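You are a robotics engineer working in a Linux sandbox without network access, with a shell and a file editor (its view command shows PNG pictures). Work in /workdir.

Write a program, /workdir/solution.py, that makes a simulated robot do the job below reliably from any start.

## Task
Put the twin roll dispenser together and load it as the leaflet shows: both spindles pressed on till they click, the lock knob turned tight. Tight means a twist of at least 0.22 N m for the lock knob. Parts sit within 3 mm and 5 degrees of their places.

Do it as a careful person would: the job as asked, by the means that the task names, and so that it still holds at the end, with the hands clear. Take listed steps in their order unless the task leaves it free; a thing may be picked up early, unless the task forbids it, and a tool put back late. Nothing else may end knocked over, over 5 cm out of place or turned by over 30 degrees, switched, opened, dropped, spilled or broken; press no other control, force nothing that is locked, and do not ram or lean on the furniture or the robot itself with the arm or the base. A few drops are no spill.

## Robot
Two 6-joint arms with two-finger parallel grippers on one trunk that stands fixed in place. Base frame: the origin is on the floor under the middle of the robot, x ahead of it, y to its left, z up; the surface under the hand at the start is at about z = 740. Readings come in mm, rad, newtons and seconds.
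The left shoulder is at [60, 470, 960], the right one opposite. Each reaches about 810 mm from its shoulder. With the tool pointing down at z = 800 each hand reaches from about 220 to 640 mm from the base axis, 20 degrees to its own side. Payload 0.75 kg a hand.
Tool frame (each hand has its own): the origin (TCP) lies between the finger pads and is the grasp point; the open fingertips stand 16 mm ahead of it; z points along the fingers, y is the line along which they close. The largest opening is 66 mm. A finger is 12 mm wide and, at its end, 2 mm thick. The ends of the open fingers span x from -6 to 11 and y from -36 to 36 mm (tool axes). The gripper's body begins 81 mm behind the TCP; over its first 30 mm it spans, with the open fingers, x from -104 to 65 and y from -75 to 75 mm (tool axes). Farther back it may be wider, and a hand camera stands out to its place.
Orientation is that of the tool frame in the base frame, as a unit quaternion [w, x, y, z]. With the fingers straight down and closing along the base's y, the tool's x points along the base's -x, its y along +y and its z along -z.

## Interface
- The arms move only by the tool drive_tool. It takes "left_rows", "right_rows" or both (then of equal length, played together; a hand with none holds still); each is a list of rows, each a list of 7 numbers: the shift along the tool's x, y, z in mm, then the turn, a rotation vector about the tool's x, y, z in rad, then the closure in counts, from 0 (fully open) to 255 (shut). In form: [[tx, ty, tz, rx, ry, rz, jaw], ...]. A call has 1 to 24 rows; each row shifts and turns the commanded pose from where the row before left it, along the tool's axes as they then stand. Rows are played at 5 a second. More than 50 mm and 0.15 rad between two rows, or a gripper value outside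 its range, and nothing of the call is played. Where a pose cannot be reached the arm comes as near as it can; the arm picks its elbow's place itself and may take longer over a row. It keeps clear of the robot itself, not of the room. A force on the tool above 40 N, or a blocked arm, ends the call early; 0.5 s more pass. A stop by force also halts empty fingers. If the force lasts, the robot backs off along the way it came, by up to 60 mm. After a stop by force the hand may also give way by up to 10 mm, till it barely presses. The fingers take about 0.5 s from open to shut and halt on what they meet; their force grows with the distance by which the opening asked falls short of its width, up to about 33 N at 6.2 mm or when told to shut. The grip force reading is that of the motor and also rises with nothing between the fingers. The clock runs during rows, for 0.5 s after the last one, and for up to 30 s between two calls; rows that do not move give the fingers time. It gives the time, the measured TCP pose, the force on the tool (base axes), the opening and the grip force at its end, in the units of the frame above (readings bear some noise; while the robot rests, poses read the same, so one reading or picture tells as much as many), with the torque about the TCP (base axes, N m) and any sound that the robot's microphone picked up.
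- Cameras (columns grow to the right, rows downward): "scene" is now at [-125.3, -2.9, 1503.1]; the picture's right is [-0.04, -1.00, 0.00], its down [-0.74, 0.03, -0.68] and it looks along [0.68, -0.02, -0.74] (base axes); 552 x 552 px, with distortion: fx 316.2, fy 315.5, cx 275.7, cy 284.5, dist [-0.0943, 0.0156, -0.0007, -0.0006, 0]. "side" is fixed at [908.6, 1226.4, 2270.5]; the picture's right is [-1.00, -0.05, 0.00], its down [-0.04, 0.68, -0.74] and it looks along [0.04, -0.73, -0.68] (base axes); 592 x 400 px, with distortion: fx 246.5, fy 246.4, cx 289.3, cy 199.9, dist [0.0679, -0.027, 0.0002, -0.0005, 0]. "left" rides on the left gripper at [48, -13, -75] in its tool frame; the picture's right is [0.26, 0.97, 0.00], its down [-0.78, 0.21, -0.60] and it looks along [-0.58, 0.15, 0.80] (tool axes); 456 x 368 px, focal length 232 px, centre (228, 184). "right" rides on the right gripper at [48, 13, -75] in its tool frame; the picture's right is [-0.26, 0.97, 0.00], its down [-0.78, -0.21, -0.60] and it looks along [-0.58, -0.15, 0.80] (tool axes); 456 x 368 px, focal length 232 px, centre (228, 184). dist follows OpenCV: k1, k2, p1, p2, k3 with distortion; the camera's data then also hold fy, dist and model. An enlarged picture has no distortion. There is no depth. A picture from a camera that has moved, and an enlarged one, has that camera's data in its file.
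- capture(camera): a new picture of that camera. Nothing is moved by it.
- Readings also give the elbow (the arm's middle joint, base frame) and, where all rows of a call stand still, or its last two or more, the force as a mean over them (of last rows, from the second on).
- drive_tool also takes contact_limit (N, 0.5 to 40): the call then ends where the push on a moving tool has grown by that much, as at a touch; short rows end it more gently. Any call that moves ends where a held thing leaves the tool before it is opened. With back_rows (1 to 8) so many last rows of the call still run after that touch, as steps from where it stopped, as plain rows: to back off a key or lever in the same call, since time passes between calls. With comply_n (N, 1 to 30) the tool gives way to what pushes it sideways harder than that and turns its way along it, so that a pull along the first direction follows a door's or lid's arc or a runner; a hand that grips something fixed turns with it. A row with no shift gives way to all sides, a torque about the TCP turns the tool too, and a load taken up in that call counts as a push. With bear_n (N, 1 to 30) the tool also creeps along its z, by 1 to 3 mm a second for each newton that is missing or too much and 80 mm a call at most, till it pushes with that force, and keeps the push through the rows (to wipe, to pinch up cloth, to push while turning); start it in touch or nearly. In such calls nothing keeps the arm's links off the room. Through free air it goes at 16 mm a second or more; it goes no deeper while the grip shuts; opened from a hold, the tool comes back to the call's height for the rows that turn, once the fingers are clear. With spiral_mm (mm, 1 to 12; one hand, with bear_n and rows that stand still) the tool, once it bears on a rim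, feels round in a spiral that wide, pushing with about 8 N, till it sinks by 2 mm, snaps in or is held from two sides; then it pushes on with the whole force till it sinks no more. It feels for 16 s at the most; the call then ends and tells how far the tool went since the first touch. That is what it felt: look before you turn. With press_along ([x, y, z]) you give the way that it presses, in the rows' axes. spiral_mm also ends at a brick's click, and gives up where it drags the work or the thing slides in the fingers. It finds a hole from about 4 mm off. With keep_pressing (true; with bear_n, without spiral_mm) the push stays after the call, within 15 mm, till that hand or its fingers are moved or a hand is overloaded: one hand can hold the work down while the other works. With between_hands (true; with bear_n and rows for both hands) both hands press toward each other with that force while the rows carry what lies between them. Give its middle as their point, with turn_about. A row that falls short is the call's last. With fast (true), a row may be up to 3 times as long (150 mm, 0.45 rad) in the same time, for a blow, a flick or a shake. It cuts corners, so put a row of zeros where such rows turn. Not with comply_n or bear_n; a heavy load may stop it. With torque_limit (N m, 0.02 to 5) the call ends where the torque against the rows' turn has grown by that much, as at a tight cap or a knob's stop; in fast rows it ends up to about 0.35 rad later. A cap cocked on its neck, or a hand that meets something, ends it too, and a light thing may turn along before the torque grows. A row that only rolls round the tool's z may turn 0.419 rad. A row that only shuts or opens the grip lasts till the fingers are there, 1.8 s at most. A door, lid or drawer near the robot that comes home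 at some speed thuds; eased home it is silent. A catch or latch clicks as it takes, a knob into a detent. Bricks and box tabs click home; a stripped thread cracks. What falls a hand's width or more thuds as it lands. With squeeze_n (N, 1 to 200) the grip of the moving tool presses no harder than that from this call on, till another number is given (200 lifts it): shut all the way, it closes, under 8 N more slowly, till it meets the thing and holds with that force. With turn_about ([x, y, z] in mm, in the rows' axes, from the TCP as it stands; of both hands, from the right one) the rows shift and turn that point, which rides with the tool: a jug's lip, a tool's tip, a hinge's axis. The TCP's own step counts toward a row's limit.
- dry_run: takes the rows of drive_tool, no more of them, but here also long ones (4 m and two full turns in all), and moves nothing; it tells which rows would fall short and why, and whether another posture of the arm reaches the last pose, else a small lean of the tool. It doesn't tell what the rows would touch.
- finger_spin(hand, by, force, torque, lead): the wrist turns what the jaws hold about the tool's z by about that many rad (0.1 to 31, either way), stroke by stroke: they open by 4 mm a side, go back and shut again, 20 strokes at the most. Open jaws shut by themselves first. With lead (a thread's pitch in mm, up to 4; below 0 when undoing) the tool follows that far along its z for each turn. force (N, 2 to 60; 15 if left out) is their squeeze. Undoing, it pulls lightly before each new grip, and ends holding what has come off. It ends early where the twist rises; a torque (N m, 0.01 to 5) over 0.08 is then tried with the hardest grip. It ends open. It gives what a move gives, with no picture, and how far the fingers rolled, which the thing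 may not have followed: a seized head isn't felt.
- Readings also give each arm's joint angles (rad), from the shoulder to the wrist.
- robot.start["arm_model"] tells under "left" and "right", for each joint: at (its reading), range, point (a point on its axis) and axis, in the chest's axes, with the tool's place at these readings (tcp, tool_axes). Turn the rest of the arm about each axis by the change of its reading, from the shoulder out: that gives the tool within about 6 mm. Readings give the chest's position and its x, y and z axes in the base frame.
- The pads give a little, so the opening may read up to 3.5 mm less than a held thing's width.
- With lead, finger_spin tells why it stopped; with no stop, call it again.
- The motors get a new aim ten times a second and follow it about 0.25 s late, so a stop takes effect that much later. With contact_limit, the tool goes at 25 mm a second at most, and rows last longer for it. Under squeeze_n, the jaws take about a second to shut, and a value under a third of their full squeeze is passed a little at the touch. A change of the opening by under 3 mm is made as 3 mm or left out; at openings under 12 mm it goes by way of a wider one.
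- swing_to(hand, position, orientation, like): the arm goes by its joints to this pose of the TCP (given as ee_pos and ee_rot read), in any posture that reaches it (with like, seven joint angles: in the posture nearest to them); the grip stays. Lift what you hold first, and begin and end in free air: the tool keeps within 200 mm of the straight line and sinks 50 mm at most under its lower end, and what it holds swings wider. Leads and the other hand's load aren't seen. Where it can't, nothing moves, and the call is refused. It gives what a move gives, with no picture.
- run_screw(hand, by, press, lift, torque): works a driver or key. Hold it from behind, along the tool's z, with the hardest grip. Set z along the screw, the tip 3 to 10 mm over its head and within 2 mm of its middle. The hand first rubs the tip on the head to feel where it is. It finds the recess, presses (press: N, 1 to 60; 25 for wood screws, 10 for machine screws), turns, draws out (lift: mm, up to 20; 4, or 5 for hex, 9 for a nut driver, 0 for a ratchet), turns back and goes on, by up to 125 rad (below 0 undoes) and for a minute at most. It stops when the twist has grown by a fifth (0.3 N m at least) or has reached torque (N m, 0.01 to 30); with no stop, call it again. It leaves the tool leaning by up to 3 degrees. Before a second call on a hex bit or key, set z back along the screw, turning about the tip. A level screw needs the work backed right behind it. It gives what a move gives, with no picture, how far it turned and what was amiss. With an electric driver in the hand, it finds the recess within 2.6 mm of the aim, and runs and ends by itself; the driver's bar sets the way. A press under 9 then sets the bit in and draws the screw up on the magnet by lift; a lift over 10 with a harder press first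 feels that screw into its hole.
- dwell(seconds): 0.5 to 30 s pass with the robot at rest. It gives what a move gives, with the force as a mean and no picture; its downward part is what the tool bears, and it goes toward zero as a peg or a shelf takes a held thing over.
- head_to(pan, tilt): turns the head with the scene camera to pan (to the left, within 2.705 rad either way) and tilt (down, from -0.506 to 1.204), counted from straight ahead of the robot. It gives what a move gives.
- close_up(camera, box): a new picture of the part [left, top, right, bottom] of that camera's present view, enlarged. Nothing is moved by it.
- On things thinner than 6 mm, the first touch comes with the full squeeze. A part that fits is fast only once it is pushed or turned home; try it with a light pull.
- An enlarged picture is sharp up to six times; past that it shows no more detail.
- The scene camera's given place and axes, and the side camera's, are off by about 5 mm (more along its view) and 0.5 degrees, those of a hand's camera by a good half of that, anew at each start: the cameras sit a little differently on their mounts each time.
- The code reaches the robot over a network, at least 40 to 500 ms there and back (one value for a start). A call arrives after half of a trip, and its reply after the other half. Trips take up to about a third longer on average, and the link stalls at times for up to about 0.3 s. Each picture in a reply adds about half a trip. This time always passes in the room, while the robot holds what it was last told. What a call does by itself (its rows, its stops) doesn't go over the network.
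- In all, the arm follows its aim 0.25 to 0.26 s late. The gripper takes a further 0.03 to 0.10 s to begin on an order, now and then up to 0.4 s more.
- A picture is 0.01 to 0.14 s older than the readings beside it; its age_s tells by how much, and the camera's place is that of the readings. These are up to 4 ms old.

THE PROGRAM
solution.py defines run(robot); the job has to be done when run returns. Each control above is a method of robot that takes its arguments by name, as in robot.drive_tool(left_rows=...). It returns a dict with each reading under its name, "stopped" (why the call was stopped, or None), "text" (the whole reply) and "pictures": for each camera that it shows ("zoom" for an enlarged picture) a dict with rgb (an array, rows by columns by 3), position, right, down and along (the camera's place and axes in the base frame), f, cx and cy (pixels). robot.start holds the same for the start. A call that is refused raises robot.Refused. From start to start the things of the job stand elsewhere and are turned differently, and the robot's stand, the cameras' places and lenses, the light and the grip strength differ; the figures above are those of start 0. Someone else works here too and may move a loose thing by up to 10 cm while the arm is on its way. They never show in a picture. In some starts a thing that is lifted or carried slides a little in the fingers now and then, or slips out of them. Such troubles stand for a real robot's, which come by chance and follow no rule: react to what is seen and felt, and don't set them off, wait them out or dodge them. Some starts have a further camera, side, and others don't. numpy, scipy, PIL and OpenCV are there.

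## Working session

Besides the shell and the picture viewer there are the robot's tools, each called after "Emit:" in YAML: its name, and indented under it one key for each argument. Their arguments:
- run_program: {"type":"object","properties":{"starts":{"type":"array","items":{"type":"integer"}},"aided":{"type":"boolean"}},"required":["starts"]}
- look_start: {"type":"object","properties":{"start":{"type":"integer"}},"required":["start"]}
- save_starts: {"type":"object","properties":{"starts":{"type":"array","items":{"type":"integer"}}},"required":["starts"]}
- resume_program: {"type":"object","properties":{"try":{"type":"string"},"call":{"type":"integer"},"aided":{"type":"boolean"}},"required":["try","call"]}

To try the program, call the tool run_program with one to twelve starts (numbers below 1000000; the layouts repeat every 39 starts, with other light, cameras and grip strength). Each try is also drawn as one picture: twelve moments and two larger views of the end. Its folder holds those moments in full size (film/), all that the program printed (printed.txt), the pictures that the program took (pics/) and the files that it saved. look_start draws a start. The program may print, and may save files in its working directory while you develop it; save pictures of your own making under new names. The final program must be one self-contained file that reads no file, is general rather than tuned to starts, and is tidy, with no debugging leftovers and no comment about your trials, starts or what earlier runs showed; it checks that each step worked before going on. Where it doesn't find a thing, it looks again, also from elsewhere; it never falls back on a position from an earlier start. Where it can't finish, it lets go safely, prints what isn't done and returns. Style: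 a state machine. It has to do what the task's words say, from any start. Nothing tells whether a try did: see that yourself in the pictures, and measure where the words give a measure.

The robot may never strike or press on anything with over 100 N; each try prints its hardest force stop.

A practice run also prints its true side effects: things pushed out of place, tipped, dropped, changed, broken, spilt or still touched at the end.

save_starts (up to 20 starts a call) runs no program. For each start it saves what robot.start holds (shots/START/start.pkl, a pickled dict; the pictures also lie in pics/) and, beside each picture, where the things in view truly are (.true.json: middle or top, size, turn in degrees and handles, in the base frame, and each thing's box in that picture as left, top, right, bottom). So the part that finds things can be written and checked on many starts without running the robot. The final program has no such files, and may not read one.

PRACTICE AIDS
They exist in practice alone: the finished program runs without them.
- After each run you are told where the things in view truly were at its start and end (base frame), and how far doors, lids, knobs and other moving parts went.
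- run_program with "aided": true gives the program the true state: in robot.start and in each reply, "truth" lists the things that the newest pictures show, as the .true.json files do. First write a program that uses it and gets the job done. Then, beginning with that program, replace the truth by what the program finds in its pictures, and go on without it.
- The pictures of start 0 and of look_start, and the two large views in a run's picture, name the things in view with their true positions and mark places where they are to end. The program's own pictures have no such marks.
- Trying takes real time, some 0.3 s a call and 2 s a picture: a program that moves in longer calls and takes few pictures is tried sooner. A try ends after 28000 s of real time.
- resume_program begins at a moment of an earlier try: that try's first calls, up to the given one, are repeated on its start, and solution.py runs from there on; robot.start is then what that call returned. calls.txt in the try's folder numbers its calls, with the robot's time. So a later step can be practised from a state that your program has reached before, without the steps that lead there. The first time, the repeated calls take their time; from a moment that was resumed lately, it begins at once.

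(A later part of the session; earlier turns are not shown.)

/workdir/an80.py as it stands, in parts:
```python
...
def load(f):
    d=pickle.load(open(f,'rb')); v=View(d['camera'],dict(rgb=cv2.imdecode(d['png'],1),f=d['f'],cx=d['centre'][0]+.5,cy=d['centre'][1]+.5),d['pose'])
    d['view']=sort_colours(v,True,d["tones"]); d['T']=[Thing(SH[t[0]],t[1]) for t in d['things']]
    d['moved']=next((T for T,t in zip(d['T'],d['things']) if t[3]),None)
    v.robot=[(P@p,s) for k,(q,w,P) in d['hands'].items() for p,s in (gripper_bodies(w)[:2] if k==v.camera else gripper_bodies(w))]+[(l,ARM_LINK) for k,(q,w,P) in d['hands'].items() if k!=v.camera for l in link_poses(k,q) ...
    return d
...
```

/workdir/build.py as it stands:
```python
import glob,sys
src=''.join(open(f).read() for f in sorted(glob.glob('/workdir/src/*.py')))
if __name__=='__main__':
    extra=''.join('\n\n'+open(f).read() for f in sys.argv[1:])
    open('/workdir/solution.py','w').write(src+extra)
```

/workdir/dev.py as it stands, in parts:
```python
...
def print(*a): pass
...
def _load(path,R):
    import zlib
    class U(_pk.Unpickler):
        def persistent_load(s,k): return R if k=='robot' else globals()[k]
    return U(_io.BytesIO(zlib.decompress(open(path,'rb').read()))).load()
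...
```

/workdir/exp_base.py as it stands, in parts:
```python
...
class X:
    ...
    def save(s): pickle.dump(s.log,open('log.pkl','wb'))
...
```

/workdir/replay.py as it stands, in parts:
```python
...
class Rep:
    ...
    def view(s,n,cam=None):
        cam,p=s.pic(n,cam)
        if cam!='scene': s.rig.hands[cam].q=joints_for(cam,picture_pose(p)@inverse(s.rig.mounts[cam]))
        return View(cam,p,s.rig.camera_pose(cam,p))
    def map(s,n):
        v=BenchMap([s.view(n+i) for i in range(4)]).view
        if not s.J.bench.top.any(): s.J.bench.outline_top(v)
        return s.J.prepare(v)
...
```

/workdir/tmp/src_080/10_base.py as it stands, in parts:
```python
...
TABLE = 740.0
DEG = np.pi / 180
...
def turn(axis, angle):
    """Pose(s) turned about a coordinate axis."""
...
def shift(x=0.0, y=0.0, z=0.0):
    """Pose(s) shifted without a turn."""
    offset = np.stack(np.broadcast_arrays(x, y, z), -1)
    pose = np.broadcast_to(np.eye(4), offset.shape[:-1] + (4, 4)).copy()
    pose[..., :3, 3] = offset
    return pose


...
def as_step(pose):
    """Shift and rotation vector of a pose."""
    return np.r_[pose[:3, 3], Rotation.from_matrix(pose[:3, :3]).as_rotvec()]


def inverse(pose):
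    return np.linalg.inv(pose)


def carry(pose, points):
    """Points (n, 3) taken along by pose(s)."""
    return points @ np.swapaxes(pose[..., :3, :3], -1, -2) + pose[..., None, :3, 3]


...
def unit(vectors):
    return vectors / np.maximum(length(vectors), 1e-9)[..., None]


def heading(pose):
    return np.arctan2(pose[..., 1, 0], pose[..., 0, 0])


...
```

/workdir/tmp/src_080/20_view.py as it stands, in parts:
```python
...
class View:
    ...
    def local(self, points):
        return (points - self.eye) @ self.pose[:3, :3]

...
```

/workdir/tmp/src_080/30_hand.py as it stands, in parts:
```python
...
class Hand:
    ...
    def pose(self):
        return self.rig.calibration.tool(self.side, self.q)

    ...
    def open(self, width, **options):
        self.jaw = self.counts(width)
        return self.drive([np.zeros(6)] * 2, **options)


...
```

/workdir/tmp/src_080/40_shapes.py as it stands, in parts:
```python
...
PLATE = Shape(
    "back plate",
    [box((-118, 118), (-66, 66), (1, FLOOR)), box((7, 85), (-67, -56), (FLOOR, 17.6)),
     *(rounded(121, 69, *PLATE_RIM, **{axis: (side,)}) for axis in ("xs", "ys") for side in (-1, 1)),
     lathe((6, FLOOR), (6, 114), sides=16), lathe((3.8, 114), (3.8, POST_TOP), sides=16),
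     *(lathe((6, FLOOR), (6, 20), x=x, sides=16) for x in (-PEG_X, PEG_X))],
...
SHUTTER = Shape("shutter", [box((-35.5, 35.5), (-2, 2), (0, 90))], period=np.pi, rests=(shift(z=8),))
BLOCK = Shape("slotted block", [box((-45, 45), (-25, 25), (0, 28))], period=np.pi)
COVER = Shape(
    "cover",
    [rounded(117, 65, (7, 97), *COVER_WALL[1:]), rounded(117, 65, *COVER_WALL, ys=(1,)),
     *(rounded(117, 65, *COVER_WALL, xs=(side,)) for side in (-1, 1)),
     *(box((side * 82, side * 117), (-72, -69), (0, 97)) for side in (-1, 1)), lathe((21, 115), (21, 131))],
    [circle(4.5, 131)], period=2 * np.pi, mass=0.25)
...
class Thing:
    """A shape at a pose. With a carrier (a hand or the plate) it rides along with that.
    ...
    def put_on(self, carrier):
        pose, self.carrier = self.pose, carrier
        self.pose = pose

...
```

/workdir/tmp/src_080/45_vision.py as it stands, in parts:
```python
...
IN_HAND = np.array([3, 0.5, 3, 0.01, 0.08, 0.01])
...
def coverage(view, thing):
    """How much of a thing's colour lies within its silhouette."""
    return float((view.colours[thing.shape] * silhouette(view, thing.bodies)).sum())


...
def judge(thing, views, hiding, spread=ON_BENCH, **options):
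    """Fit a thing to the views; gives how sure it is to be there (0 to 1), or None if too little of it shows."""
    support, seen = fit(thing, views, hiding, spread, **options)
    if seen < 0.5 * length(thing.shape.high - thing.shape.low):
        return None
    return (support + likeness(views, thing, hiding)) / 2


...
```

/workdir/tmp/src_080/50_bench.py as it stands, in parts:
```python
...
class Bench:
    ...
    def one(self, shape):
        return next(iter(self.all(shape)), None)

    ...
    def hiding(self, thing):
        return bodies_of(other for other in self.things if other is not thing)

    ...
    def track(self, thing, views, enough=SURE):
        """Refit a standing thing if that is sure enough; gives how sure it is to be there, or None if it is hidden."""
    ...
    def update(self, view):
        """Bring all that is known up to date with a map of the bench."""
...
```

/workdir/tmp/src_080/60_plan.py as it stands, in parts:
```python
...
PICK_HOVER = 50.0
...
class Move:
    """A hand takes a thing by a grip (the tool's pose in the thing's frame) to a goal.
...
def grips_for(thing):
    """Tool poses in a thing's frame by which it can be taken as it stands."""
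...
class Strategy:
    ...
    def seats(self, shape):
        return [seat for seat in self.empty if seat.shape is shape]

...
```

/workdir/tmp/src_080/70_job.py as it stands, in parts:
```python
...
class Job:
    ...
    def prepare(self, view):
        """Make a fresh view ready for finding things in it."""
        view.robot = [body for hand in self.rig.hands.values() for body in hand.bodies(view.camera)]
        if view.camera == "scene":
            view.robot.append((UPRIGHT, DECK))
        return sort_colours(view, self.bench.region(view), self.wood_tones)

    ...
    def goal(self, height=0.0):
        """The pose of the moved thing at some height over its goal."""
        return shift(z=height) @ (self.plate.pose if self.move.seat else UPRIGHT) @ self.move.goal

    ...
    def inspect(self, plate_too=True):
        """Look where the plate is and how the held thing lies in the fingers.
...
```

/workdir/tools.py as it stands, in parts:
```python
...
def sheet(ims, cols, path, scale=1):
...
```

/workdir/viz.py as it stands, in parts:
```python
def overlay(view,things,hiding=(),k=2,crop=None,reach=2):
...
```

View /workdir/tmp/a.png

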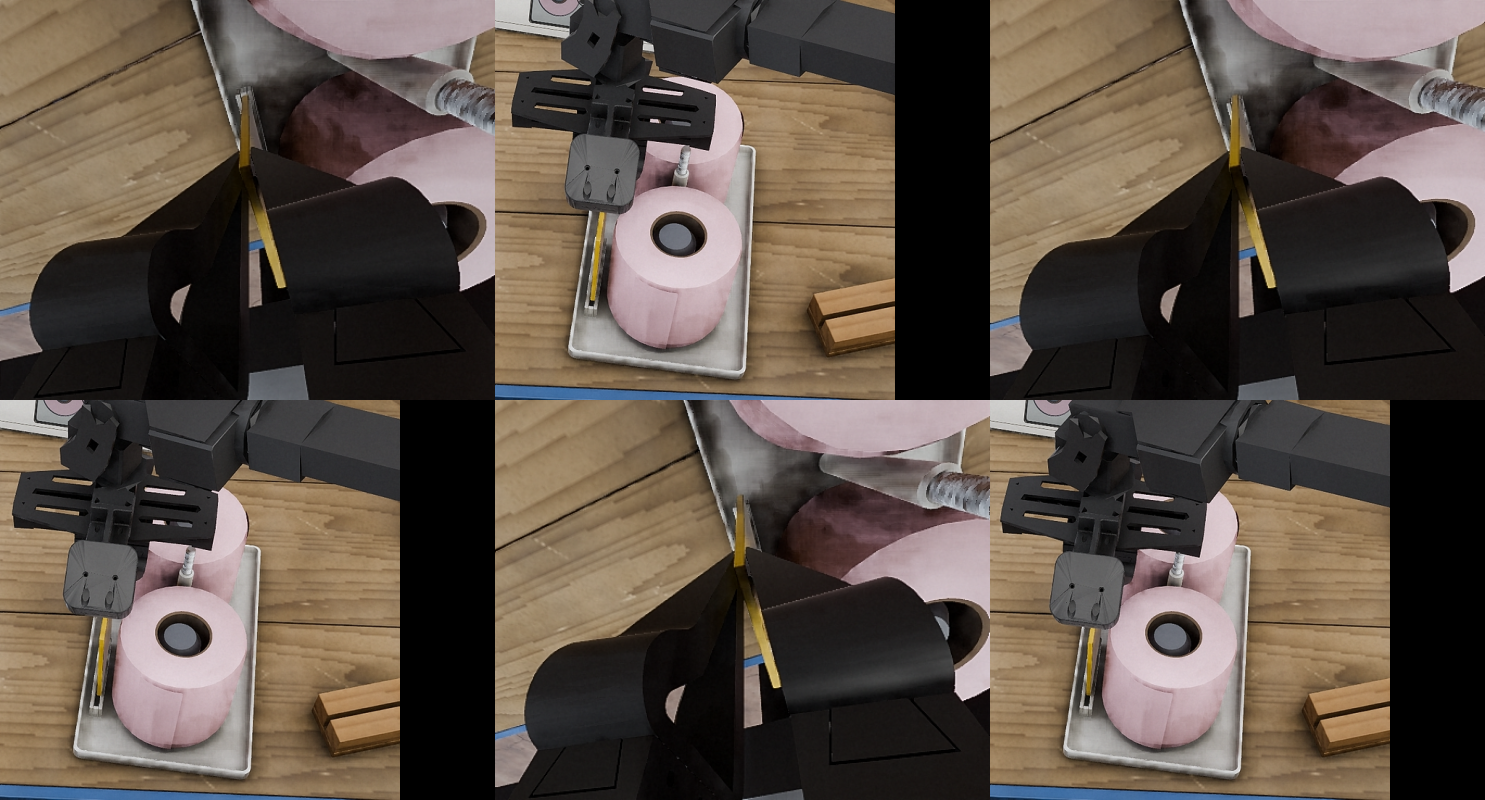

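```bash
cd /workdir && cat src/45_vision* | sed -n 1,200p; ls shots | tr '\n' ' '
```

```text
# ------------------------------------------------------------------- vision

# The tones of all things, counted from that of the wood: the mean, then the spread.
COLOURS = (
    ("wood", (0, 0, -0.1), (0.05, 0.08, 0.4)),
    ("shade", (0.08, -0.12, -0.5), (0.08, 0.14, 0.4)),
    (PLATE, (-0.18, 0.25, 0.4), (0.04, 0.06, 0.28)),
    (SPINDLE, (-0.21, 0.32, -0.2), (0.05, 0.07, 0.28)),
    (RING, (0.55, -0.4, 0.0), (0.15, 0.25, 0.45)),
    (ROLL, (-0.04, 0.29, 0.3), (0.06, 0.06, 0.35)),
    (SHUTTER, (0.03, -0.85, 0.0), (0.1, 0.2, 0.45)),
    (SHUTTER, (-0.04, -0.35, 0.35), (0.06, 0.15, 0.2)),
    (BLOCK, (0.15, -0.25, -0.2), (0.07, 0.12, 0.35)),
    (COVER, (-0.55, 0.6, 0.0), (0.18, 0.15, 0.4)),
    (KNOB, (-0.14, 0.27, -1.1), (0.08, 0.1, 0.35)),
)
# Scores of a fit: beyond doubt, good enough, and too poor for the thing to be there.
PLAIN, SURE, FAINT = 0.7, 0.5, 0.3
ON_BENCH = np.array([20, 20, 0, 0, 0, 0.3])
ASTRAY = np.array([20, 20, 4, 0.08, 0.08, 0.3])
ON_PEG = np.array([0.5, 0.5, 5, 0.01, 0.01, 0.005])
ON_POST = np.array([2, 2, 2, 0, 0, 0.1])
IN_HAND = np.array([3, 0.5, 3, 0.01, 0.08, 0.01])


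def sort_colours(view, on_bench, wood_tones):
    """Give a view the chance of each colour at each pixel. wood_tones keeps the bench's tone for each camera."""
    rgb = cv2.GaussianBlur(view.rgb, (0, 0), 0.8)
    tone, wood = tones(rgb), looks_wooden(rgb) & on_bench
    if wood.mean() > 0.15 or view.camera not in wood_tones:
        wood_tones[view.camera] = np.percentile(tone[wood], (50, 70), axis=0)[(0, 0, 1), (0, 1, 2)] - (0, 0, 0.05)
    tone -= wood_tones[view.camera]
    chances = {}
    for key, mean, spread in COLOURS:
        distance = np.square((tone - np.float32(mean)) / np.float32(spread)).sum(2)
        chances[key] = chances.get(key, 0) + (1 + distance / 6) ** -5
    total = sum(chances.values()) + 1e-3
    view.colours = {key: value / total for key, value in chances.items()}
    # In shade a thing takes on the next darker grey, and with a sheen the next lighter one.
    grey, black = view.colours[SPINDLE], view.colours[KNOB]
    view.colours[PLATE] += 0.8 * grey
    view.colours.update({SPINDLE: grey + 0.45 * black, KNOB: black + 0.6 * grey})
    return view


def sample(view, image, points):
    """An image's values where a grid of points shows."""
    pixels = view.project(points).astype(np.float32)
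    return cv2.remap(image, pixels[..., 0], pixels[..., 1], cv2.INTER_LINEAR, borderMode=cv2.BORDER_REPLICATE)


def first_hit(view, bodies, points):
    """How far in front of each point its line of sight meets a body; -inf if it meets none."""
    rays = unit(points - view.eye)
    entry = np.full(len(points), np.inf)
    for pose, solid in bodies:
        entry = np.minimum(entry, solid.entry((view.eye - pose[:3, 3]) @ pose[:3, :3], rays @ pose[:3, :3]))
    return length(points - view.eye) - entry


def silhouette(view, bodies):
    mask = np.zeros(view.size[::-1], np.uint8)
    for pose, solid in bodies:
        pixels = np.clip(view.project(carry(pose, solid.points)), -1e4, 1e4)
        cv2.fillConvexPoly(mask, cv2.convexHull(pixels.round().astype(np.int32)), 1)
    return mask


def outline(view, thing, hiding, spacing=2.0):
    """Points on a thing's visible edges, the way out of it across the line of sight, and which are of holes.

    Some bodies and the robot hide what is behind them, unless hiding is None.
    """
    loops = []
    for pose, solid in thing.bodies:
        corners = carry(pose, solid.points)
        rays = unit(corners - view.eye)
        ahead = unit(rays.mean(0))
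        across = unit(np.cross(ahead, [0.3, 0.5, 0.8]))
        flat = rays @ np.c_[across, np.cross(ahead, across)] / np.maximum(rays @ ahead, 0.02)[:, None]
        loops.append((corners[cv2.convexHull(np.float32(flat * 500), returnPoints=False)[:, 0]], False))
    for hole in thing.shape.holes:
        mouth = carry(thing.pose, hole)
        if unit(np.cross(mouth[1] - mouth[0], mouth[2] - mouth[1])) @ unit(view.eye - mouth[0]) > 0.3:
            loops.append((mouth, True))
    parts = [(*along_loop(loop, spacing), hole) for loop, hole in loops]
    points, directions = (np.vstack([part[i] for part in parts]) for i in (0, 1))
    holes = np.concatenate([np.full(len(part[0]), part[2]) for part in parts])
    outward = unit(np.cross(directions, points - view.eye))
    own = first_hit(view, thing.bodies, points + outward * ~holes[:, None])
    keep = np.where(holes, own < 1, np.isinf(own)) & (view.local(points)[:, 2] > 20)
    keep &= view.shows(view.project(points), 3)
    hiding = [] if hiding is None else [*hiding, *view.robot]
    hiding += [(thing.pose @ pose, solid) for pose, solid in thing.companions]
    for step in (-1.5, 1.5):
        keep[keep] = first_hit(view, hiding, points[keep] + step * outward[keep]) < 1
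    return points[keep], outward[keep], holes[keep]


def find_edges(view, shape, points, outward, holes, reach):
    """How far out the true edge lies from each outline point, and how clear it is (0 to 1)."""
    pixel = np.median(view.local(points)[:, 2]) / view.f
    step = max(pixel / 2, reach / 20)
    rim = int(np.ceil(max(2 * pixel, reach / 4, 0.8) / step))
    count = int(np.ceil(reach / step)) + rim
    offsets = np.arange(-count, count + 1) * step
    lines = points[:, None] + offsets[:, None] * outward[:, None]
    aside = unit(np.cross(outward, points - view.eye))[:, None] * max(pixel, 0.6)
    image = view.rgb.astype(np.float32)
    colour = sum(sample(view, image, lines + side * aside) for side in (-1, 0, 1)) / 3
    colour = gaussian_filter1d(colour, 1.2, axis=1)
    own = gaussian_filter1d(sample(view, view.colours[shape], lines), rim / 3, axis=1)
    here, inside, outside = slice(rim, -rim), slice(0, -2 * rim), slice(2 * rim, None)
    slope = length(np.gradient(colour, axis=1))[:, here]
    level = colour.mean(2) + 20
    contrast = length(colour[:, inside] - colour[:, outside]) / (level[:, inside] + level[:, outside])
    fitting = np.where(holes[:, None], np.clip(3 * np.log(level[:, inside] / level[:, outside]), 0, 1),
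                       (0.2 + own[:, inside]) * (1.2 - own[:, outside]) / 1.44)
    peaks = (slope >= np.roll(slope, 1, 1)) & (slope >= np.roll(slope, -1, 1))
    merit = (peaks * np.sqrt(slope) * fitting * np.exp(-(offsets[here] / reach) ** 2))[:, 1:-1]
    row, best = np.arange(len(points)), merit.argmax(1) + 1
    fine = np.clip(peak_offset(*(slope[row, best + k] for k in (-1, 0, 1))), -0.5, 0.5)
    clear = np.minimum(contrast[row, best] / 0.15, 1) * np.minimum(2 * fitting[row, best], 1) * peaks[row, best]
    return offsets[here][best] + fine * step, clear, np.full(len(points), np.hypot(0.25, 0.4 * pixel))


def fit(thing, views, hiding, spread, frame=None, reaches=(8, 4, 2, 1.5)):
    """Move a thing until its outline lies on the edges in the views.

    spread tells how far it may be shifted and turned in the axes of frame (by
    default the base axes at its middle). Gives the share of the visible outline
    that lies on an edge, and that outline's length.
    """
    frame = shift(*thing.middle) if frame is None else frame
    moved, before = np.zeros(6), thing.pose
    for reach in reaches:
        rows, found = [], []
        for view in views:
            points, outward, holes = outline(view, thing, hiding)
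            if len(points) >= 5:
                found.append(find_edges(view, thing.shape, points, outward, holes, reach))
                normals = outward @ frame[:3, :3]
                rows.append(np.c_[normals, np.cross(carry(inverse(frame), points), normals)] * spread)
        if not rows:
            return 0.0, 0.0
        rows, (misses, clear, noise) = np.vstack(rows), np.hstack(found)
        step = np.zeros(6)
        for scale in (2, 1, 0.5, 0.25, 0.25):
            left = (misses - rows @ step) / np.maximum(scale * reach, 1.5 * noise)
            weight = 0.15 * clear / (noise * (1 + left ** 2)) ** 2
            step = np.linalg.solve(rows.T * weight @ rows + np.eye(6), rows.T * weight @ misses - moved)
        moved += step
        thing.pose = frame @ nudge(step * spread) @ inverse(frame) @ thing.pose
    if not thing.shape.period:
        thing.pose = thing.pose @ turn(Z, -heading(inverse(before) @ thing.pose))
    on_edge = abs(misses - rows @ step) < 2.2 * noise
    return float((np.minimum(2 * clear, 1) * on_edge).mean()), 2.0 * len(misses)


def likeness(views, thing, hiding):
    """How well colours and dark holes bear out a thing's outline: 1 at best, 0 for no sign of it."""
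    marks = []
    for view in views:
        points, outward, holes = outline(view, thing, hiding)
        if len(points):
            pairs = points[:, None] + outward[:, None] * np.array([[-1.7], [2.2]])
            own = sample(view, view.colours[thing.shape], pairs)
            level = np.log(sample(view, view.rgb, pairs).mean(2) + 10)
            marks += [(own[:, 0] - own[:, 1])[~holes], np.clip(4 * (level[:, 0] - level[:, 1]), 0, 1)[holes]]
    return float(np.concatenate(marks).mean()) if marks else 0.0


def coverage(view, thing):
    """How much of a thing's colour lies within its silhouette."""
    return float((view.colours[thing.shape] * silhouette(view, thing.bodies)).sum())


def guesses(view, shape, rests, companions, seed):
    """For each of some ways of resting, the thing near a seed point that the colours suit best."""
    size = shape.high - shape.low
    margin = np.clip(size[:2].max() / 14, 3, 10)
    steps = np.arange(-size[:2].max() / 3 - 8, size[:2].max() / 3 + 8, margin * 0.8)
    shifts = np.stack(np.meshgrid(steps, steps, [0]), -1).reshape(-1, 3)
    colour = cv2.GaussianBlur(view.colours[shape], (0, 0), 0.3 * margin * view.f / length(seed - view.eye))
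    for rest in rests:
        period = 2 * np.pi if lies(rest) else shape.period
        middle = carry(rest, shape.middle[None])[0]
        place = hit_level(view.eye, seed - view.eye, TABLE + min(middle[2], 10 if shape is PLATE else 60))
        ranked = []
        for yaw in np.arange(0, period + 1e-3, 2.4 * margin / size.max()):
            thing = Thing(shape, shift(*place[:2], TABLE) @ turn(Z, yaw) @ rest, companions)
            points, outward, holes = outline(view, thing, None, size.max() / 16)
            if (~holes).sum() > 8:
                inside, outside = (sample(view, colour, (points + side * margin * outward)[~holes] + shifts[:, None])
                                   for side in (-0.7, 0.7))
                scores = (inside - outside).mean(1)
                thing.pose = shift(*shifts[scores.argmax()]) @ thing.pose
                ranked.append((scores.max(), thing))
0 1 10 1014 1015 1016 1017 1018 1019 1020 1021 1022 1023 1024 1025 1026 1027 1028 1029 1030 1031 1032 1033 11 12 13 14 15 16 17 18 19 2 20 21 22 23 24 25 26 27 28 29 3 30 31 313 32 322 33 34 35 36 37 38 4 5 6 7 8 9 
```

Emit:
save_starts:
  starts: [297]

```text
shots/297: start.pkl, pics/000_scene.true.json, pics/000_right.true.json, pics/000_left.true.json, pics/000_side.true.json
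```

```bash
cd /workdir && cat > an92.py <<'EOF'
from replay import *
R=Rep(80,297); J=R.J; B=J.bench
B.update(R.map(58 if os.path.exists(R.d+'058_zoom.png') else int(os.path.basename(R.files[34]).split('_')[0])))
B.things=[t for t in B.things if t.shape in (COVER,SHUTTER,BLOCK,PLATE)]
P=J.plate
for s in J.seats[:6]:
    t=Thing(s.shape,P.pose@s.pose); t.put_on(P); B.things.append(t); s.part=t
M=R.map(506); P.pose=shift(389,-90,TABLE)@turn(Z,174*DEG); print(B.track(P,[M]),P.middle,heading(P.pose)/DEG)
S=B.one(SHUTTER); print(B.track(S,[M]),S.middle)
h=J.rig.hands['right']
V=[R.view(512,'right'),R.view(513)]; h.width=12; V=[J.prepare(v) for v in V]; print(B.track(S,V),S.middle)
grip=inverse(S.pose)@shift(z=-PICK_HOVER)@h.pose; G=grips_for(S); g=G[np.argmin(abs(G-grip)[:,:3].sum((1,2)))]; print(grip,g)
S.carrier=h; S.local=inverse(g); first=S.local.copy(); h.width=3.5
seat=J.seats[6]
J.move=Move(0,h,S,g,seat.pose,0,seat)
import __main__
ims=[]
for n in (524,532,537,542):
    V=[R.view(n,'right'),R.view(n+1)]; V=[J.prepare(v) for v in V]
    J.look=lambda cam,pts,V=V:[V[cam=='scene']]
    before=S.local.copy()
    print('---',n,'tcp',h.pose[:3,3])
    for slide, swing in itertools.product((0, 10), (0, -12, 12, -24, 24)):
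        S.pose = shift(z=-slide) @ h.pose @ turn(Y, swing * DEG) @ before
        sc=judge(S,V,B.hiding(S),IN_HAND,frame=h.pose); d=as_step(S.local@inverse(first))
        print('  ',slide,swing,round(sc or 0,2),d[:3],d[3:]/DEG,round(coverage(V[0],S)))
    S.local=before; J.inspect(); d=as_step(S.local@inverse(first)); print('chosen',d[:3],d[3:]/DEG,'plate',P.middle,heading(P.pose)/DEG)
    ims+=[overlay(v,[S],[],1) for v in V]
    keep=S.local; S.local=first; ims+=[overlay(V[0],[S],[],1)]; S.local=keep
tools.sheet([cv2.resize(i,(int(i.shape[1]*360/i.shape[0]),360)) for i in ims],3,'tmp/a.png')
EOF
python3 an92.py; sed -n 200,270p src/45_vision.py
```

```text
0.8615406519737148 [390.93 -88.95 811.5 ] 174.37911416939258
0.9434280739589171 [ 320.66 -262.66  793.  ]
0.9731644349160538 [ 321.05 -262.7   793.  ]
[[ 1.   -0.   -0.   23.44]
 [-0.   -1.   -0.   -0.2 ]
 [-0.    0.   -1.   89.44]
 [ 0.    0.    0.    1.  ]] [[ 1. -0. -0. 24.]
 [-0. -1. -0. -0.]
 [-0.  0. -1. 88.]
 [ 0.  0.  0.  1.]]
--- 524 tcp [374.58 -25.41 942.7 ]
   0 0 0.88 [-0.83  0.26 -0.97] [ 0.1   0.55 -0.22] 1297
   0 -12 0.89 [-1.07 -0.26 -1.72] [ 0.57 -2.71 -1.02] 1291
   0 12 0.89 [-1.72  0.24 -1.29] [ 0.1   1.58 -0.24] 1292
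   0 -24 0.73 [ 4.61  0.29 -3.91] [ -0.05 -16.45  -0.29] 1087
   0 24 0.68 [-1.95  0.27 -0.34] [ 0.38 17.16  0.04] 1040
   10 0 0.82 [-1.22 -0.    8.27] [ 0.24 -0.51 -0.49] 1048
   10 -12 0.87 [-1.59 -0.37  9.59] [ 0.56 -2.67 -1.04] 1064
   10 12 0.79 [-2.86  0.23  6.77] [ 0.19  7.78 -0.14] 940
   10 -24 0.64 [ 1.25  0.25 10.34] [ -0.24 -19.49  -0.26] 948
   10 24 0.68 [-1.78  0.14  9.27] [ 0.45 19.89  0.02] 748
chosen [-0.83  0.26 -0.97] [ 0.1   0.55 -0.22] plate [393.41 -89.14 811.5 ] 174.36466399834183
--- 532 tcp [377.8  -26.55 848.97]
   0 0 0.71 [-1.76  0.01 -2.47] [ 0.84 -1.96 -0.85] 1053
   0 -12 0.74 [ 0.18  0.29 -1.52] [ 0.13 -1.12 -0.26] 1041
   0 12 0.6 [-3.43  0.19 -2.04] [ 0.94  7.81 -0.54] 997
   0 -24 0.74 [ 0.49 -0.12 -2.17] [  0.8  -23.29  -1.25] 814
   0 24 0.53 [-0.06 -0.07 -0.73] [ 1.14 26.09 -0.25] 699
   10 0 0.74 [-1.02  0.19  8.65] [ 0.03  0.59 -0.25] 754
   10 -12 0.77 [0.13 0.21 8.68] [ 0.05 -1.32 -0.24] 776
   10 12 0.67 [-3.16  0.2   8.64] [ 0.23  8.13 -0.18] 642
   10 -24 0.67 [2.37 0.26 8.74] [ 0.19 -9.58 -0.28] 917
   10 24 0.53 [-0.65 -0.19  8.72] [ 0.74 23.29 -0.2 ] 506
chosen [-1.76  0.01 -2.47] [ 0.84 -1.96 -0.85] plate [393.24 -89.14 811.5 ] 174.35190228391434
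--- 537 tcp [379.22 -26.15 851.17]
   0 0 0.69 [-1.57 -0.22 -3.59] [ 1.17 -4.5  -1.31] 1126
   0 -12 0.65 [-0.48 -0.07 -2.84] [ 0.84 -4.14 -0.93] 1124
   0 12 0.63 [-3.72  0.12 -3.31] [ 1.08  2.32 -0.77] 1098
   0 -24 0.61 [-1.43  0.11 -2.17] [  0.91 -23.5   -1.54] 790
   0 24 0.51 [-2.27 -0.52 -3.24] [ 1.42 19.93 -0.66] 934
   10 0 0.7 [-2.39 -0.35  7.26] [ 1.26 -4.47 -1.32] 1037
   10 -12 0.72 [-1.35 -0.31  7.28] [ 1.29 -5.84 -1.3 ] 1020
   10 12 0.72 [-3.92 -0.06  6.69] [ 0.18  3.53 -0.77] 872
   10 -24 0.56 [-0.32 -0.18  7.43] [  1.   -23.7   -1.57] 870
   10 24 0.51 [-3.38 -0.52  8.19] [ 1.12 20.39 -0.8 ] 654
chosen [-1.57 -0.22 -3.59] [ 1.17 -4.5  -1.31] plate [393.23 -89.15 811.5 ] 174.35245858611506
--- 542 tcp [378.25 -25.74 849.34]
   0 0 0.69 [-1.97 -0.37 -4.5 ] [ 0.95 -3.93 -1.44] 1145
   0 -12 0.67 [-0.72 -0.37 -3.96] [ 1.27 -6.34 -1.74] 1147
   0 12 0.5 [-1.65 -0.71 -4.65] [ 1.03 10.04 -1.19] 1124
   0 -24 0.49 [ 0.06  0.14 -3.12] [  1.11 -25.51  -1.97] 823
   0 24 0.49 [-4.05 -0.59 -3.4 ] [ 1.3  15.36 -0.98] 1034
   10 0 0.81 [-2.52 -0.34  6.12] [ 0.24 -1.02 -1.23] 1009
   10 -12 0.82 [-1.49 -0.34  6.89] [ 1.1  -5.59 -1.54] 1036
   10 12 0.73 [-5.13 -0.26  6.05] [ 0.29  3.66 -1.2 ] 925
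   10 -24 0.52 [ 0.02 -0.02  6.89] [  0.77 -25.1   -1.84] 881
   10 24 0.56 [-5.78 -0.57  6.38] [ 0.79 14.2  -1.05] 781
chosen [-1.97 -0.37 -4.5 ] [ 0.95 -3.93 -1.44] plate [393.24 -89.16 811.5 ] 174.35629904614274
                ranked.append((scores.max(), thing))
        if ranked:
            yield max(ranked, key=lambda entry: entry[0])[1]


def half_turn(thing):
    pivot = shift(*thing.middle)
    return Thing(thing.shape, pivot @ turn(Z, np.pi) @ inverse(pivot) @ thing.pose, thing.companions)


def two_ways(thing):
    """Whether a thing differs from itself turned by half on the bench."""
    return thing.shape.period > np.pi or lies(thing.pose)


def judge(thing, views, hiding, spread=ON_BENCH, **options):
    """Fit a thing to the views; gives how sure it is to be there (0 to 1), or None if too little of it shows."""
    support, seen = fit(thing, views, hiding, spread, **options)
    if seen < 0.5 * length(thing.shape.high - thing.shape.low):
        return None
    return (support + likeness(views, thing, hiding)) / 2


def find(view, shape, rests, known, region, companions=(), tray=None, least=SURE):
    """Look in a region (a mask) of a view for one more thing of a shape, with a least score; gives it or None.

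    It has one of some rests and stands in none of the known things, but it may lie on a tray:
    the plate, or the cover once that is on.
    """
    hiding = bodies_of(known)
    level = ROOF if tray and tray.shape is COVER else FLOOR
    if tray:
        known = [thing for thing in known if thing is not tray and thing.shape is not PLATE
                 and thing.points[:, 2].max() > TABLE + level]
    taken = silhouette(view, view.robot + bodies_of(thing for thing in known if thing.shape is not PLATE))
    mask = np.uint8((view.colours[shape] > 0.5) & region & (cv2.dilate(taken, np.ones((5, 5))) == 0))
    radius = length(shape.high - shape.low) / 2
    best, best_score = None, least
    for _ in range(8):
        depth = cv2.distanceTransform(np.pad(mask, 1), cv2.DIST_L2, 3)[1:-1, 1:-1]
        if depth.max() < 2.5 or best and best_score > PLAIN:
            break
        peak = np.array(np.unravel_index(depth.argmax(), depth.shape)[::-1])
        span = radius * view.f / view.local(hit_level(view.eye, view.rays(peak), TABLE))[2]
        core = np.argwhere(depth > 0.45 * depth.max())[:, ::-1]
        seed = core[length(core - peak) <= span].mean(0)
        for spot in (seed, peak):
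            cv2.circle(mask, tuple(int(value) for value in spot), int(0.7 * span) + 3, 0, -1)
        for guess in guesses(view, shape, rests, companions, hit_level(view.eye, view.rays(seed), TABLE)):
            sight, spread = view.eye - guess.middle, ON_BENCH
            raised = Thing(shape, shift(*level * sight / sight[2]) @ guess.pose)
            if tray and overlap(raised, tray):
                guess, spread = raised, ON_BENCH if shape is KNOB else ASTRAY
            for thing in [guess, half_turn(guess)] if two_ways(guess) else [guess]:
                score = judge(thing, [view], hiding, spread, reaches=(radius / 10 + 3, 5, 3, 2)) or 0
                score *= min(1, len(outline(view, thing, hiding)[0]) / (1.2 * radius))
                if score > best_score and not any(overlap(thing, other) for other in known):
                    best, best_score = thing, score
    return best


def overlap(one, other):
    """Whether two things on the bench would stand in each other."""
    if {one.shape, other.shape} == {SHUTTER, BLOCK}:
        return False
    hulls = [cv2.convexHull(np.float32(thing.points[:, :2])) for thing in (one, other)]
    return cv2.intersectConvexConvex(*hulls)[0] > 0.25 * min(map(cv2.contourArea, hulls))
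```

View /workdir/tmp/a.png

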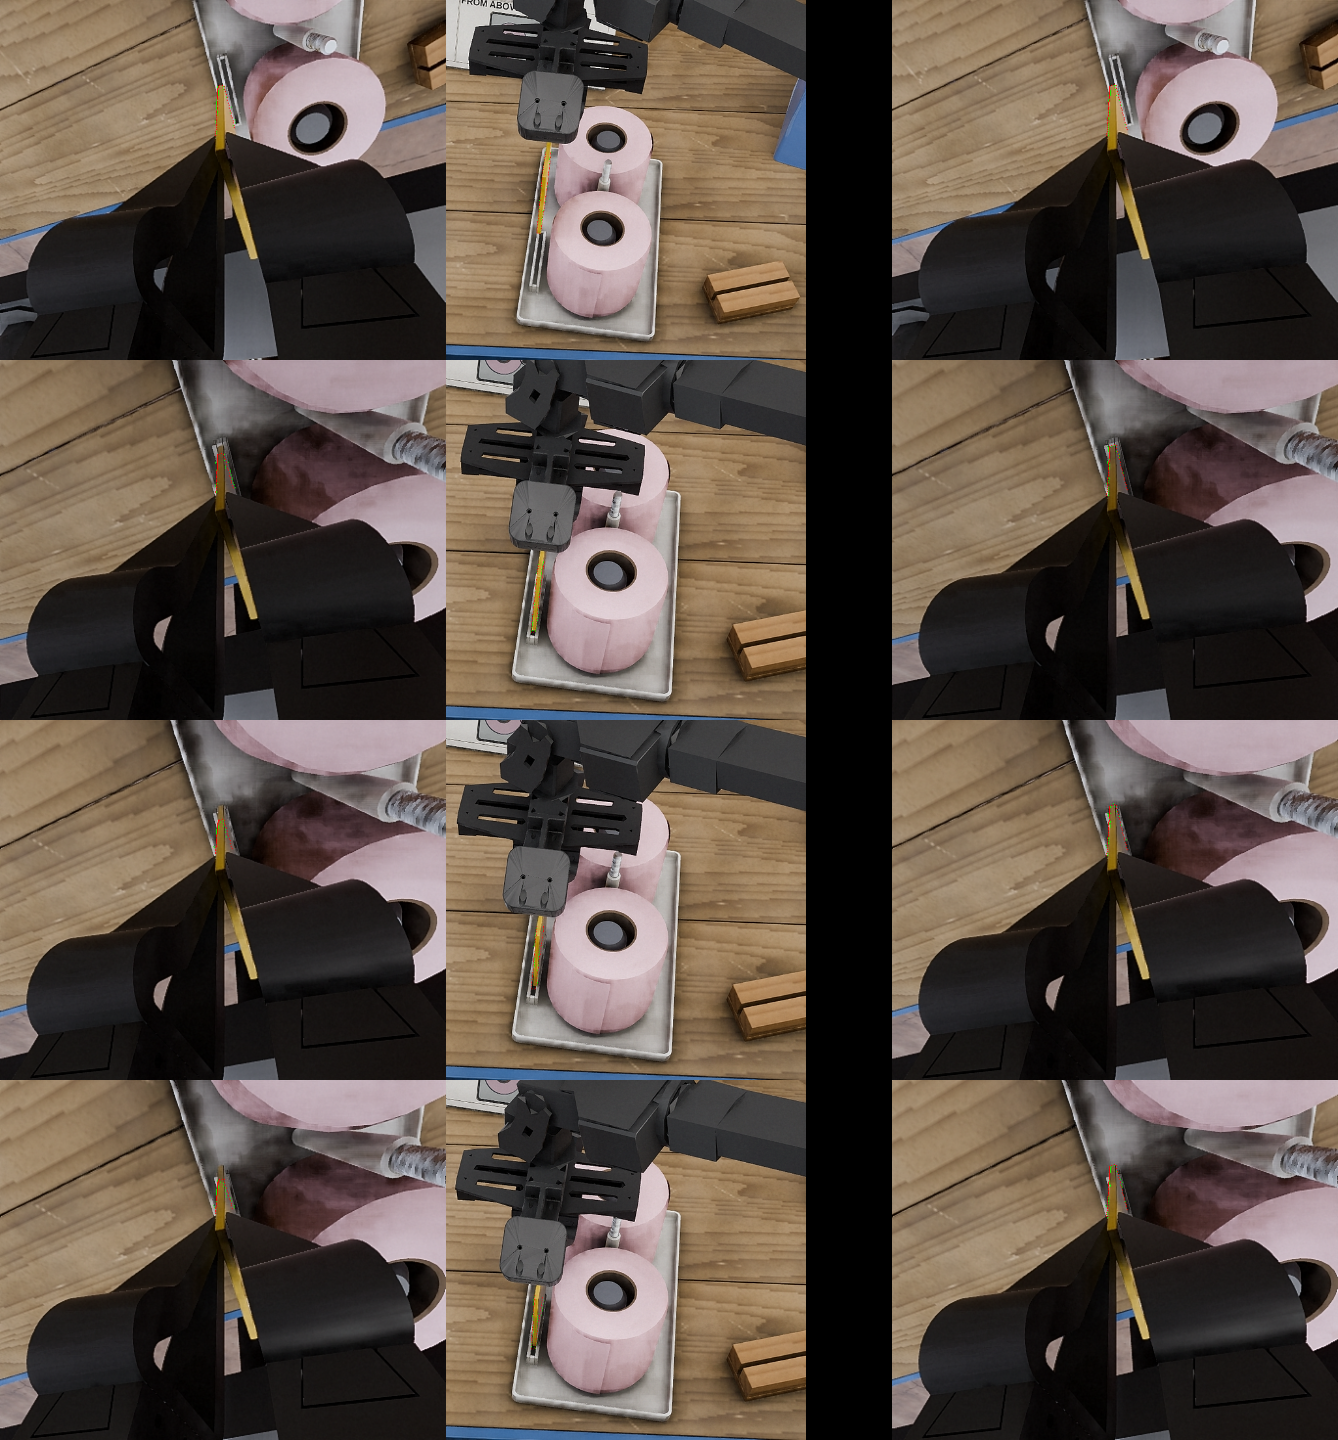

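```bash
cd /workdir && cat snap.py | head -40; cat > an93.py <<'EOF'
from snap import *
import re
rows=[]
for run in (58,59,60,61,62,63,64,65,66,67,68,70,71,72,73,74,75):
  for d in sorted(glob.glob('/workdir/runs/%03d_start*'%run)):
    sn=sorted((int(f.split('/')[-1].split('_')[1]),f.split('/')[-1].split('_',2)[2][:-4],f) for f in glob.glob(d+'/snap_*.pkl'))
    for n,name,f in sn:
        if name!='confirm_slot': continue
        try: J=_load(f,type('R',(),{})())[0]
        except Exception as e: continue
        a=max(x for x in sn if x[1]=='align' and x[0]<n)[0]; s=max(x for x in sn if x[1]=='slot_in' and x[0]<n)[0]
        ls=[k for k in range(a,s+1) if os.path.exists(d+'/look_%03d.pkl'%k)][::2]
        holds=[];hs=[]
        for k in ls:
            L=pickle.load(open(d+'/look_%03d.pkl'%k,'rb')); t=[t for t in L['things'] if t[3]][0]; holds.append(inverse(L['hands'][t[2]][2])@t[1]); hs.append(t[1][2,3]-744)
        S=J.move.thing; holds.append(S.local); h=J.move.hand
        end=np.sign(inverse(S.local)[0,3]); C=np.array([[end*35.5,0,0],[-end*35.5,0,0]])
        def at(l): return carry(inverse(J.goal())@h.pose@l,C)-C
        A,Cc,F=at(holds[-1]),at(holds[1]),at(holds[0])
        eye=np.array([-125,0,1503]); edge=abs(unit(eye-S.middle)@S.pose[:3,1])
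        rows.append((edge,len(ls),n-s,*A[0],*Cc[0],*F[0],A[1,1],Cc[1,1],F[1,1],hs[0]))
        print(d[-12:],'edge %.2f looks %d calls %d h0 %.0f'%(edge,len(ls),n-s,hs[0]),'last',A[0]*(end,1,1),'high',Cc[0]*(end,1,1),'grip',F[0]*(end,1,1))
R=np.array(rows); np.save('tmp/an93.npy',R)
print(len(R)); 
for nm,c in (('last',(4,12)),('high',(7,13)),('grip',(10,14))): print(nm,[np.percentile(abs(R[:,k]),(50,80,95)) for k in c])
EOF
python3 an93.py > tmp/an93.txt; sort -k3 -n tmp/an93.txt | grep edge | head -40; tail -4 tmp/an93.txt
```

```text
import build,sys,os
_cwd=os.getcwd(); os.chdir('/workdir/tmp')
exec(build.src+open('/workdir/dev.py').read()); os.chdir(_cwd); print=sys_print
def snap(run,n,start='*'):
    import glob
    class R: pass
    return _load(glob.glob('/workdir/runs/%03d_start%s/snap_%s_*.pkl'%(run,start,n))[0],R())[0]

import glob,pickle
SH={s.name:s for s in (PLATE,SPINDLE,RING,ROLL,SHUTTER,BLOCK,COVER,KNOB)}
def looks(run,start='*'): return sorted(glob.glob('/workdir/runs/%03d_start%s/look_*.pkl'%(run,start)))
def look(f):
    d=pickle.load(open(f,'rb')); v=View(d['camera'],dict(rgb=cv2.imdecode(d['png'],1),f=d['f'],cx=d['centre'][0]+.5,cy=d['centre'][1]+.5),d['pose'])
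    d['view']=sort_colours(v,True,d["tones"]); d['T']=[Thing(SH[t[0]],t[1]) for t in d['things']]; d['n']=int(f[-7:-4])
    d['moved']=next((T for T,t in zip(d['T'],d['things']) if t[3]),None)
    d['arms']=[(P@p,s) for q,w,P in d['hands'].values() for p,s in gripper_bodies(w)]+[(l,ARM_LINK) for k,(q,w,P) in d['hands'].items() for l in link_poses(k,q)[1:3]]
    v.robot=d['arms']; d['hide']=lambda t:bodies_of(o for o in d['T'] if o is not t)
    return d
__all__=[k for k in globals() if not k.startswith('__')]
059_start129 edge 0.00 looks 2 calls 10 h0 106 last [0.73 0.46 0.29] high [-0.56  0.48  1.23] grip [-1.13  0.59  1.92]
059_start129 edge 0.00 looks 2 calls 11 h0 110 last [ 2.51 -3.13  0.23] high [ 2.39 -3.19 -0.42] grip [-0.92 -4.35  1.65]
059_start129 edge 0.00 looks 2 calls 7 h0 109 last [ 3.97 -8.54  1.91] high [ 3.76 -8.86  0.36] grip [-2.53 -8.98  1.42]
059_start129 edge 0.00 looks 2 calls 7 h0 85 last [0.73 0.26 2.92] high [0.34 0.74 2.5 ] grip [-0.14  0.11  1.54]
059_start129 edge 0.00 looks 2 calls 9 h0 113 last [1.96 2.28 1.33] high [1.24 2.56 1.1 ] grip [4.45 1.62 1.55]
059_start129 edge 0.00 looks 3 calls 8 h0 117 last [0.63 2.66 2.21] high [-2.21  2.8   1.9 ] grip [3.67 2.12 2.33]
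070_start258 edge 0.00 looks 4 calls 15 h0 143 last [ 4.07 -1.21  0.15] high [ 1.58 -1.38  1.84] grip [ 0.41 -1.3  -0.54]
072_start283 edge 0.00 looks 2 calls 15 h0 142 last [ 0.35 -7.05  9.52] high [ 0.35 -7.05  9.52] grip [ 0.35 -7.05  9.52]
072_start283 edge 0.00 looks 2 calls 38 h0 139 last [ 1.77 -2.88  3.88] high [ 1.77 -2.88  3.88] grip [ 1.77 -2.88  3.88]
074_start283 edge 0.00 looks 2 calls 14 h0 112 last [ 1.32 -3.18  0.51] high [ 1.07 -3.3   0.45] grip [-0.44 -3.13 -1.03]
064_start205 edge 0.01 looks 2 calls 11 h0 113 last [-0.06 -0.46  3.93] high [ 0.77 -0.17  2.95] grip [-7.52 -0.74  1.27]
067_start239 edge 0.01 looks 3 calls 13 h0 111 last [ 4.28 -5.65  1.4 ] high [ 2.42 -5.8   1.38] grip [ 2.45 -6.28 -0.75]
072_start278 edge 0.01 looks 2 calls 9 h0 112 last [ 0.56 -3.7   1.71] high [-0.05 -3.43  1.33] grip [-4.72 -3.71 -0.04]
072_start282 edge 0.01 looks 2 calls 11 h0 141 last [ 0.78 -0.08 -0.93] high [2.01 0.05 0.34] grip [ 1.44 -0.28  0.19]
072_start283 edge 0.01 looks 2 calls 17 h0 137 last [ 1.01 -5.58  7.76] high [ 1.01 -5.58  7.76] grip [ 1.01 -5.58  7.76]
072_start285 edge 0.01 looks 2 calls 8 h0 125 last [2.64 4.65 0.07] high [ 2.25  4.21 -0.05] grip [ 2.23  3.96 -0.01]
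059_start129 edge 0.02 looks 2 calls 12 h0 109 last [0.78 3.28 0.97] high [-0.17  3.15  0.87] grip [-5.19  3.26  0.97]
059_start129 edge 0.02 looks 4 calls 14 h0 115 last [ 7.84 -4.41  1.91] high [-2.61 -1.47  0.15] grip [-5.88 -1.83  0.23]
059_start129 edge 0.02 looks 4 calls 8 h0 112 last [2.16 3.89 0.73] high [1.89 3.44 0.03] grip [ 1.95  3.51 -1.33]
060_start137 edge 0.02 looks 2 calls 9 h0 123 last [ 4.33  3.39 -0.13] high [4.   3.34 0.08] grip [4.14 2.95 0.06]
064_start204 edge 0.02 looks 2 calls 11 h0 137 last [ 1.51  2.27 -0.74] high [ 2.4   1.95 -1.28] grip [4.14 2.09 1.4 ]
071_start268 edge 0.02 looks 2 calls 12 h0 109 last [ 2.78 -3.16  1.74] high [ 2.35 -3.36  1.45] grip [ 3.25 -3.27 -0.19]
059_start129 edge 0.04 looks 4 calls 5 h0 94 last [-11.78 -25.32  -0.43] high [-25.71 -23.82  -0.72] grip [-28.42 -23.22  -0.4 ]
059_start137 edge 0.04 looks 2 calls 11 h0 109 last [2.85 2.17 0.59] high [2.74 2.3  0.11] grip [2.6  2.45 0.52]
059_start137 edge 0.04 looks 3 calls 8 h0 114 last [ 6.14  4.39 15.05] high [ 5.17  4.5  14.38] grip [ 5.53  4.22 14.15]
059_start137 edge 0.05 looks 3 calls 7 h0 112 last [3.98 3.28 1.38] high [3.27 3.33 0.27] grip [3.49 3.05 1.74]
070_start262 edge 0.05 looks 3 calls 22 h0 111 last [ 3.08 -2.26  0.65] high [-0.06 -2.5   1.51] grip [ 1.66 -2.49  0.19]
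059_start137 edge 0.06 looks 2 calls 10 h0 101 last [4.9  0.91 0.57] high [4.46 1.01 0.06] grip [ 4.16  0.59 -0.16]
058_start104 edge 0.08 looks 3 calls 9 h0 45 last [ 3.84 -0.88 -0.12] high [ 2.99 -1.03 -0.44] grip [-1.57 -0.74  0.47]
059_start129 edge 0.08 looks 2 calls 12 h0 116 last [-2.24 -5.72  0.11] high [-2.48 -6.12 -0.66] grip [-9.63 -6.94 -2.99]
059_start129 edge 0.08 looks 3 calls 9 h0 89 last [1.96 2.36 0.31] high [ 4.45  1.34 -2.46] grip [18.13 -2.87  3.95]
064_start200 edge 0.08 looks 3 calls 9 h0 141 last [ 0.84 -2.57 -0.28] high [-0.26 -2.71  0.71] grip [-1.88 -3.07  0.66]
058_start104 edge 0.09 looks 2 calls 10 h0 47 last [ 3.82 -2.6   3.36] high [ 2.43 -1.94  0.21] grip [ 3.25 -1.25  0.06]
058_start104 edge 0.09 looks 2 calls 11 h0 0 last [ 0.48 -1.56  0.92] high [ 1.36 -0.5   0.96] grip [ 3.09 -0.2   0.85]
058_start104 edge 0.10 looks 2 calls 10 h0 0 last [ 4.85 -0.46  3.21] high [ 2.17 -0.59  1.04] grip [ 4.19 -0.31  0.77]
059_start129 edge 0.10 looks 2 calls 7 h0 106 last [1.22 0.16 1.84] high [0.85 0.01 1.2 ] grip [3.42 0.37 1.22]
059_start129 edge 0.10 looks 3 calls 12 h0 124 last [-3.26 -2.73  2.73] high [-1.54 -3.76  0.6 ] grip [-13.18  -4.89   2.7 ]
058_start104 edge 0.11 looks 2 calls 9 h0 46 last [ 2.24 -0.44  2.16] high [ 3.89 -1.29 -0.02] grip [ 3.85 -0.54 -0.05]
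058_start104 edge 0.12 looks 2 calls 11 h0 49 last [ 7.42 -3.27  2.9 ] high [ 3.61 -3.31  0.15] grip [ 1.9  -3.01 -0.12]
058_start104 edge 0.12 looks 3 calls 6 h0 46 last [ 1.78  1.51 -1.7 ] high [-0.96  1.61 -1.35] grip [-4.18  6.92  6.51]
250
last [array([1.35, 2.85, 5.76]), array([1.36, 2.85, 5.87])]
high [array([1.37, 2.89, 6.26]), array([1.4 , 2.84, 6.25])]
grip [array([1.41, 3.02, 6.52]), array([1.32, 2.89, 6.54])]
```

```bash
cd /workdir && cat > an94.py <<'EOF'
import re,numpy as np
np.set_printoptions(precision=2,suppress=True)
R=[]
for l in open('tmp/an93.txt'):
    if 'edge' in l:
        v=[float(x) for x in re.findall(r'-?\d+\.?\d*',l.split('edge')[1])]; R.append(v)
R=np.array(R)
for nm,m in (('all',R[:,3]>35),('edge-on',(R[:,0]<.13)&(R[:,3]>35)),('looks>2',(R[:,1]>2)&(R[:,3]>35))):
    print(nm,m.sum(),'calls',np.percentile(R[m,2],(50,90)))
    for k,c in (('last',4),('high',7),('grip',10)): print('  ',k,'along',np.percentile(R[m,c],(5,25,50,75,95)),'z',np.percentile(R[m,c+2],(5,25,50,75,95)))
d=np.linalg.norm(R[:,4:7]-R[:,7:10],axis=1); print(np.sort(d[R[:,3]>35])[::-1][:25]); print((R[:,3]<=35).sum())
EOF
python3 an94.py; grep -h "TROUBLE" runs/0[67]*_start*/trace.txt | grep -i shutter | sort | uniq -c
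```

```text
      8 TROUBLE the shutter does not find its slot
      1 TROUBLE the shutter does not show
      1 TROUBLE the shutter does not show in the hand
     14 TROUBLE the shutter does not stand in its slotTraceback (most recent call last):
  File "/workdir/an94.py", line 9, in <module>
    print(nm,m.sum(),'calls',np.percentile(R[m,2],(50,90)))
                             ~~~~~~~~~~~~~^^^^^^^^^^^^^^^^
    return _quantile_unchecked(
        a, q, axis, out, overwrite_input, method, keepdims, weights)
    return _ureduce(a,
                    func=_quantile_ureduce_func,
    ...<5 lines>...
                    overwrite_input=overwrite_input,
                    method=method)
    r = func(a, **kwargs)
    result = _quantile(arr,
                       quantiles=q,
    ...<2 lines>...
                       out=out,
                       weights=wgt)
    slices_having_nans = np.isnan(arr[-1, ...])
                                  ~~~^^^^^^^^^
IndexError: index -1 is out of bounds for axis 0 with size 0
```

```bash
cd /workdir && sed -i "s/l.split('edge')\[1\])/l.split('edge')[1].replace('h0','h'))/" an94.py && python3 an94.py
```

```text
all 245 calls [10.  14.6]
   last along [-0.33  1.77  2.85  4.39  6.57] z [-1.78 -0.35  0.01  0.65  3.99]
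   high along [-1.67  1.19  2.72  4.43  7.  ] z [-0.94 -0.02  0.36  0.88  3.83]
   grip along [-5.66  0.14  2.3   4.33  7.34] z [-1.91 -0.65 -0.03  0.56  3.94]
edge-on 39 calls [10. 15.]
   last along [-2.61  0.76  1.96  3.83  6.27] z [-0.76  0.19  0.97  2.19  7.94]
   high along [-2.49 -0.12  1.58  2.58  4.45] z [-1.29  0.03  0.36  1.42  7.94]
   grip along [-9.98 -2.21  1.44  3.33  4.56] z [-1.06 -0.08  0.52  1.69  7.94]
looks>2 44 calls [11.  22.7]
   last along [-0.6   1.78  2.8   3.93  6.09] z [-2.69 -0.86 -0.12  1.38  5.39]
   high along [-2.73 -0.21  1.48  3.    5.16] z [-1.26  0.09  0.72  1.73  8.8 ]
   grip along [-7.16 -1.07  1.67  3.68  6.97] z [-2.61 -0.7   0.16  1.8  11.38]
[14.01 11.    5.37  5.36  5.3   5.23  5.13  5.11  5.07  4.84  4.82  4.7
  4.56  4.54  4.46  4.39  4.31  4.28  4.15  4.03  4.02  3.99  3.98  3.96
  3.95]
5
```

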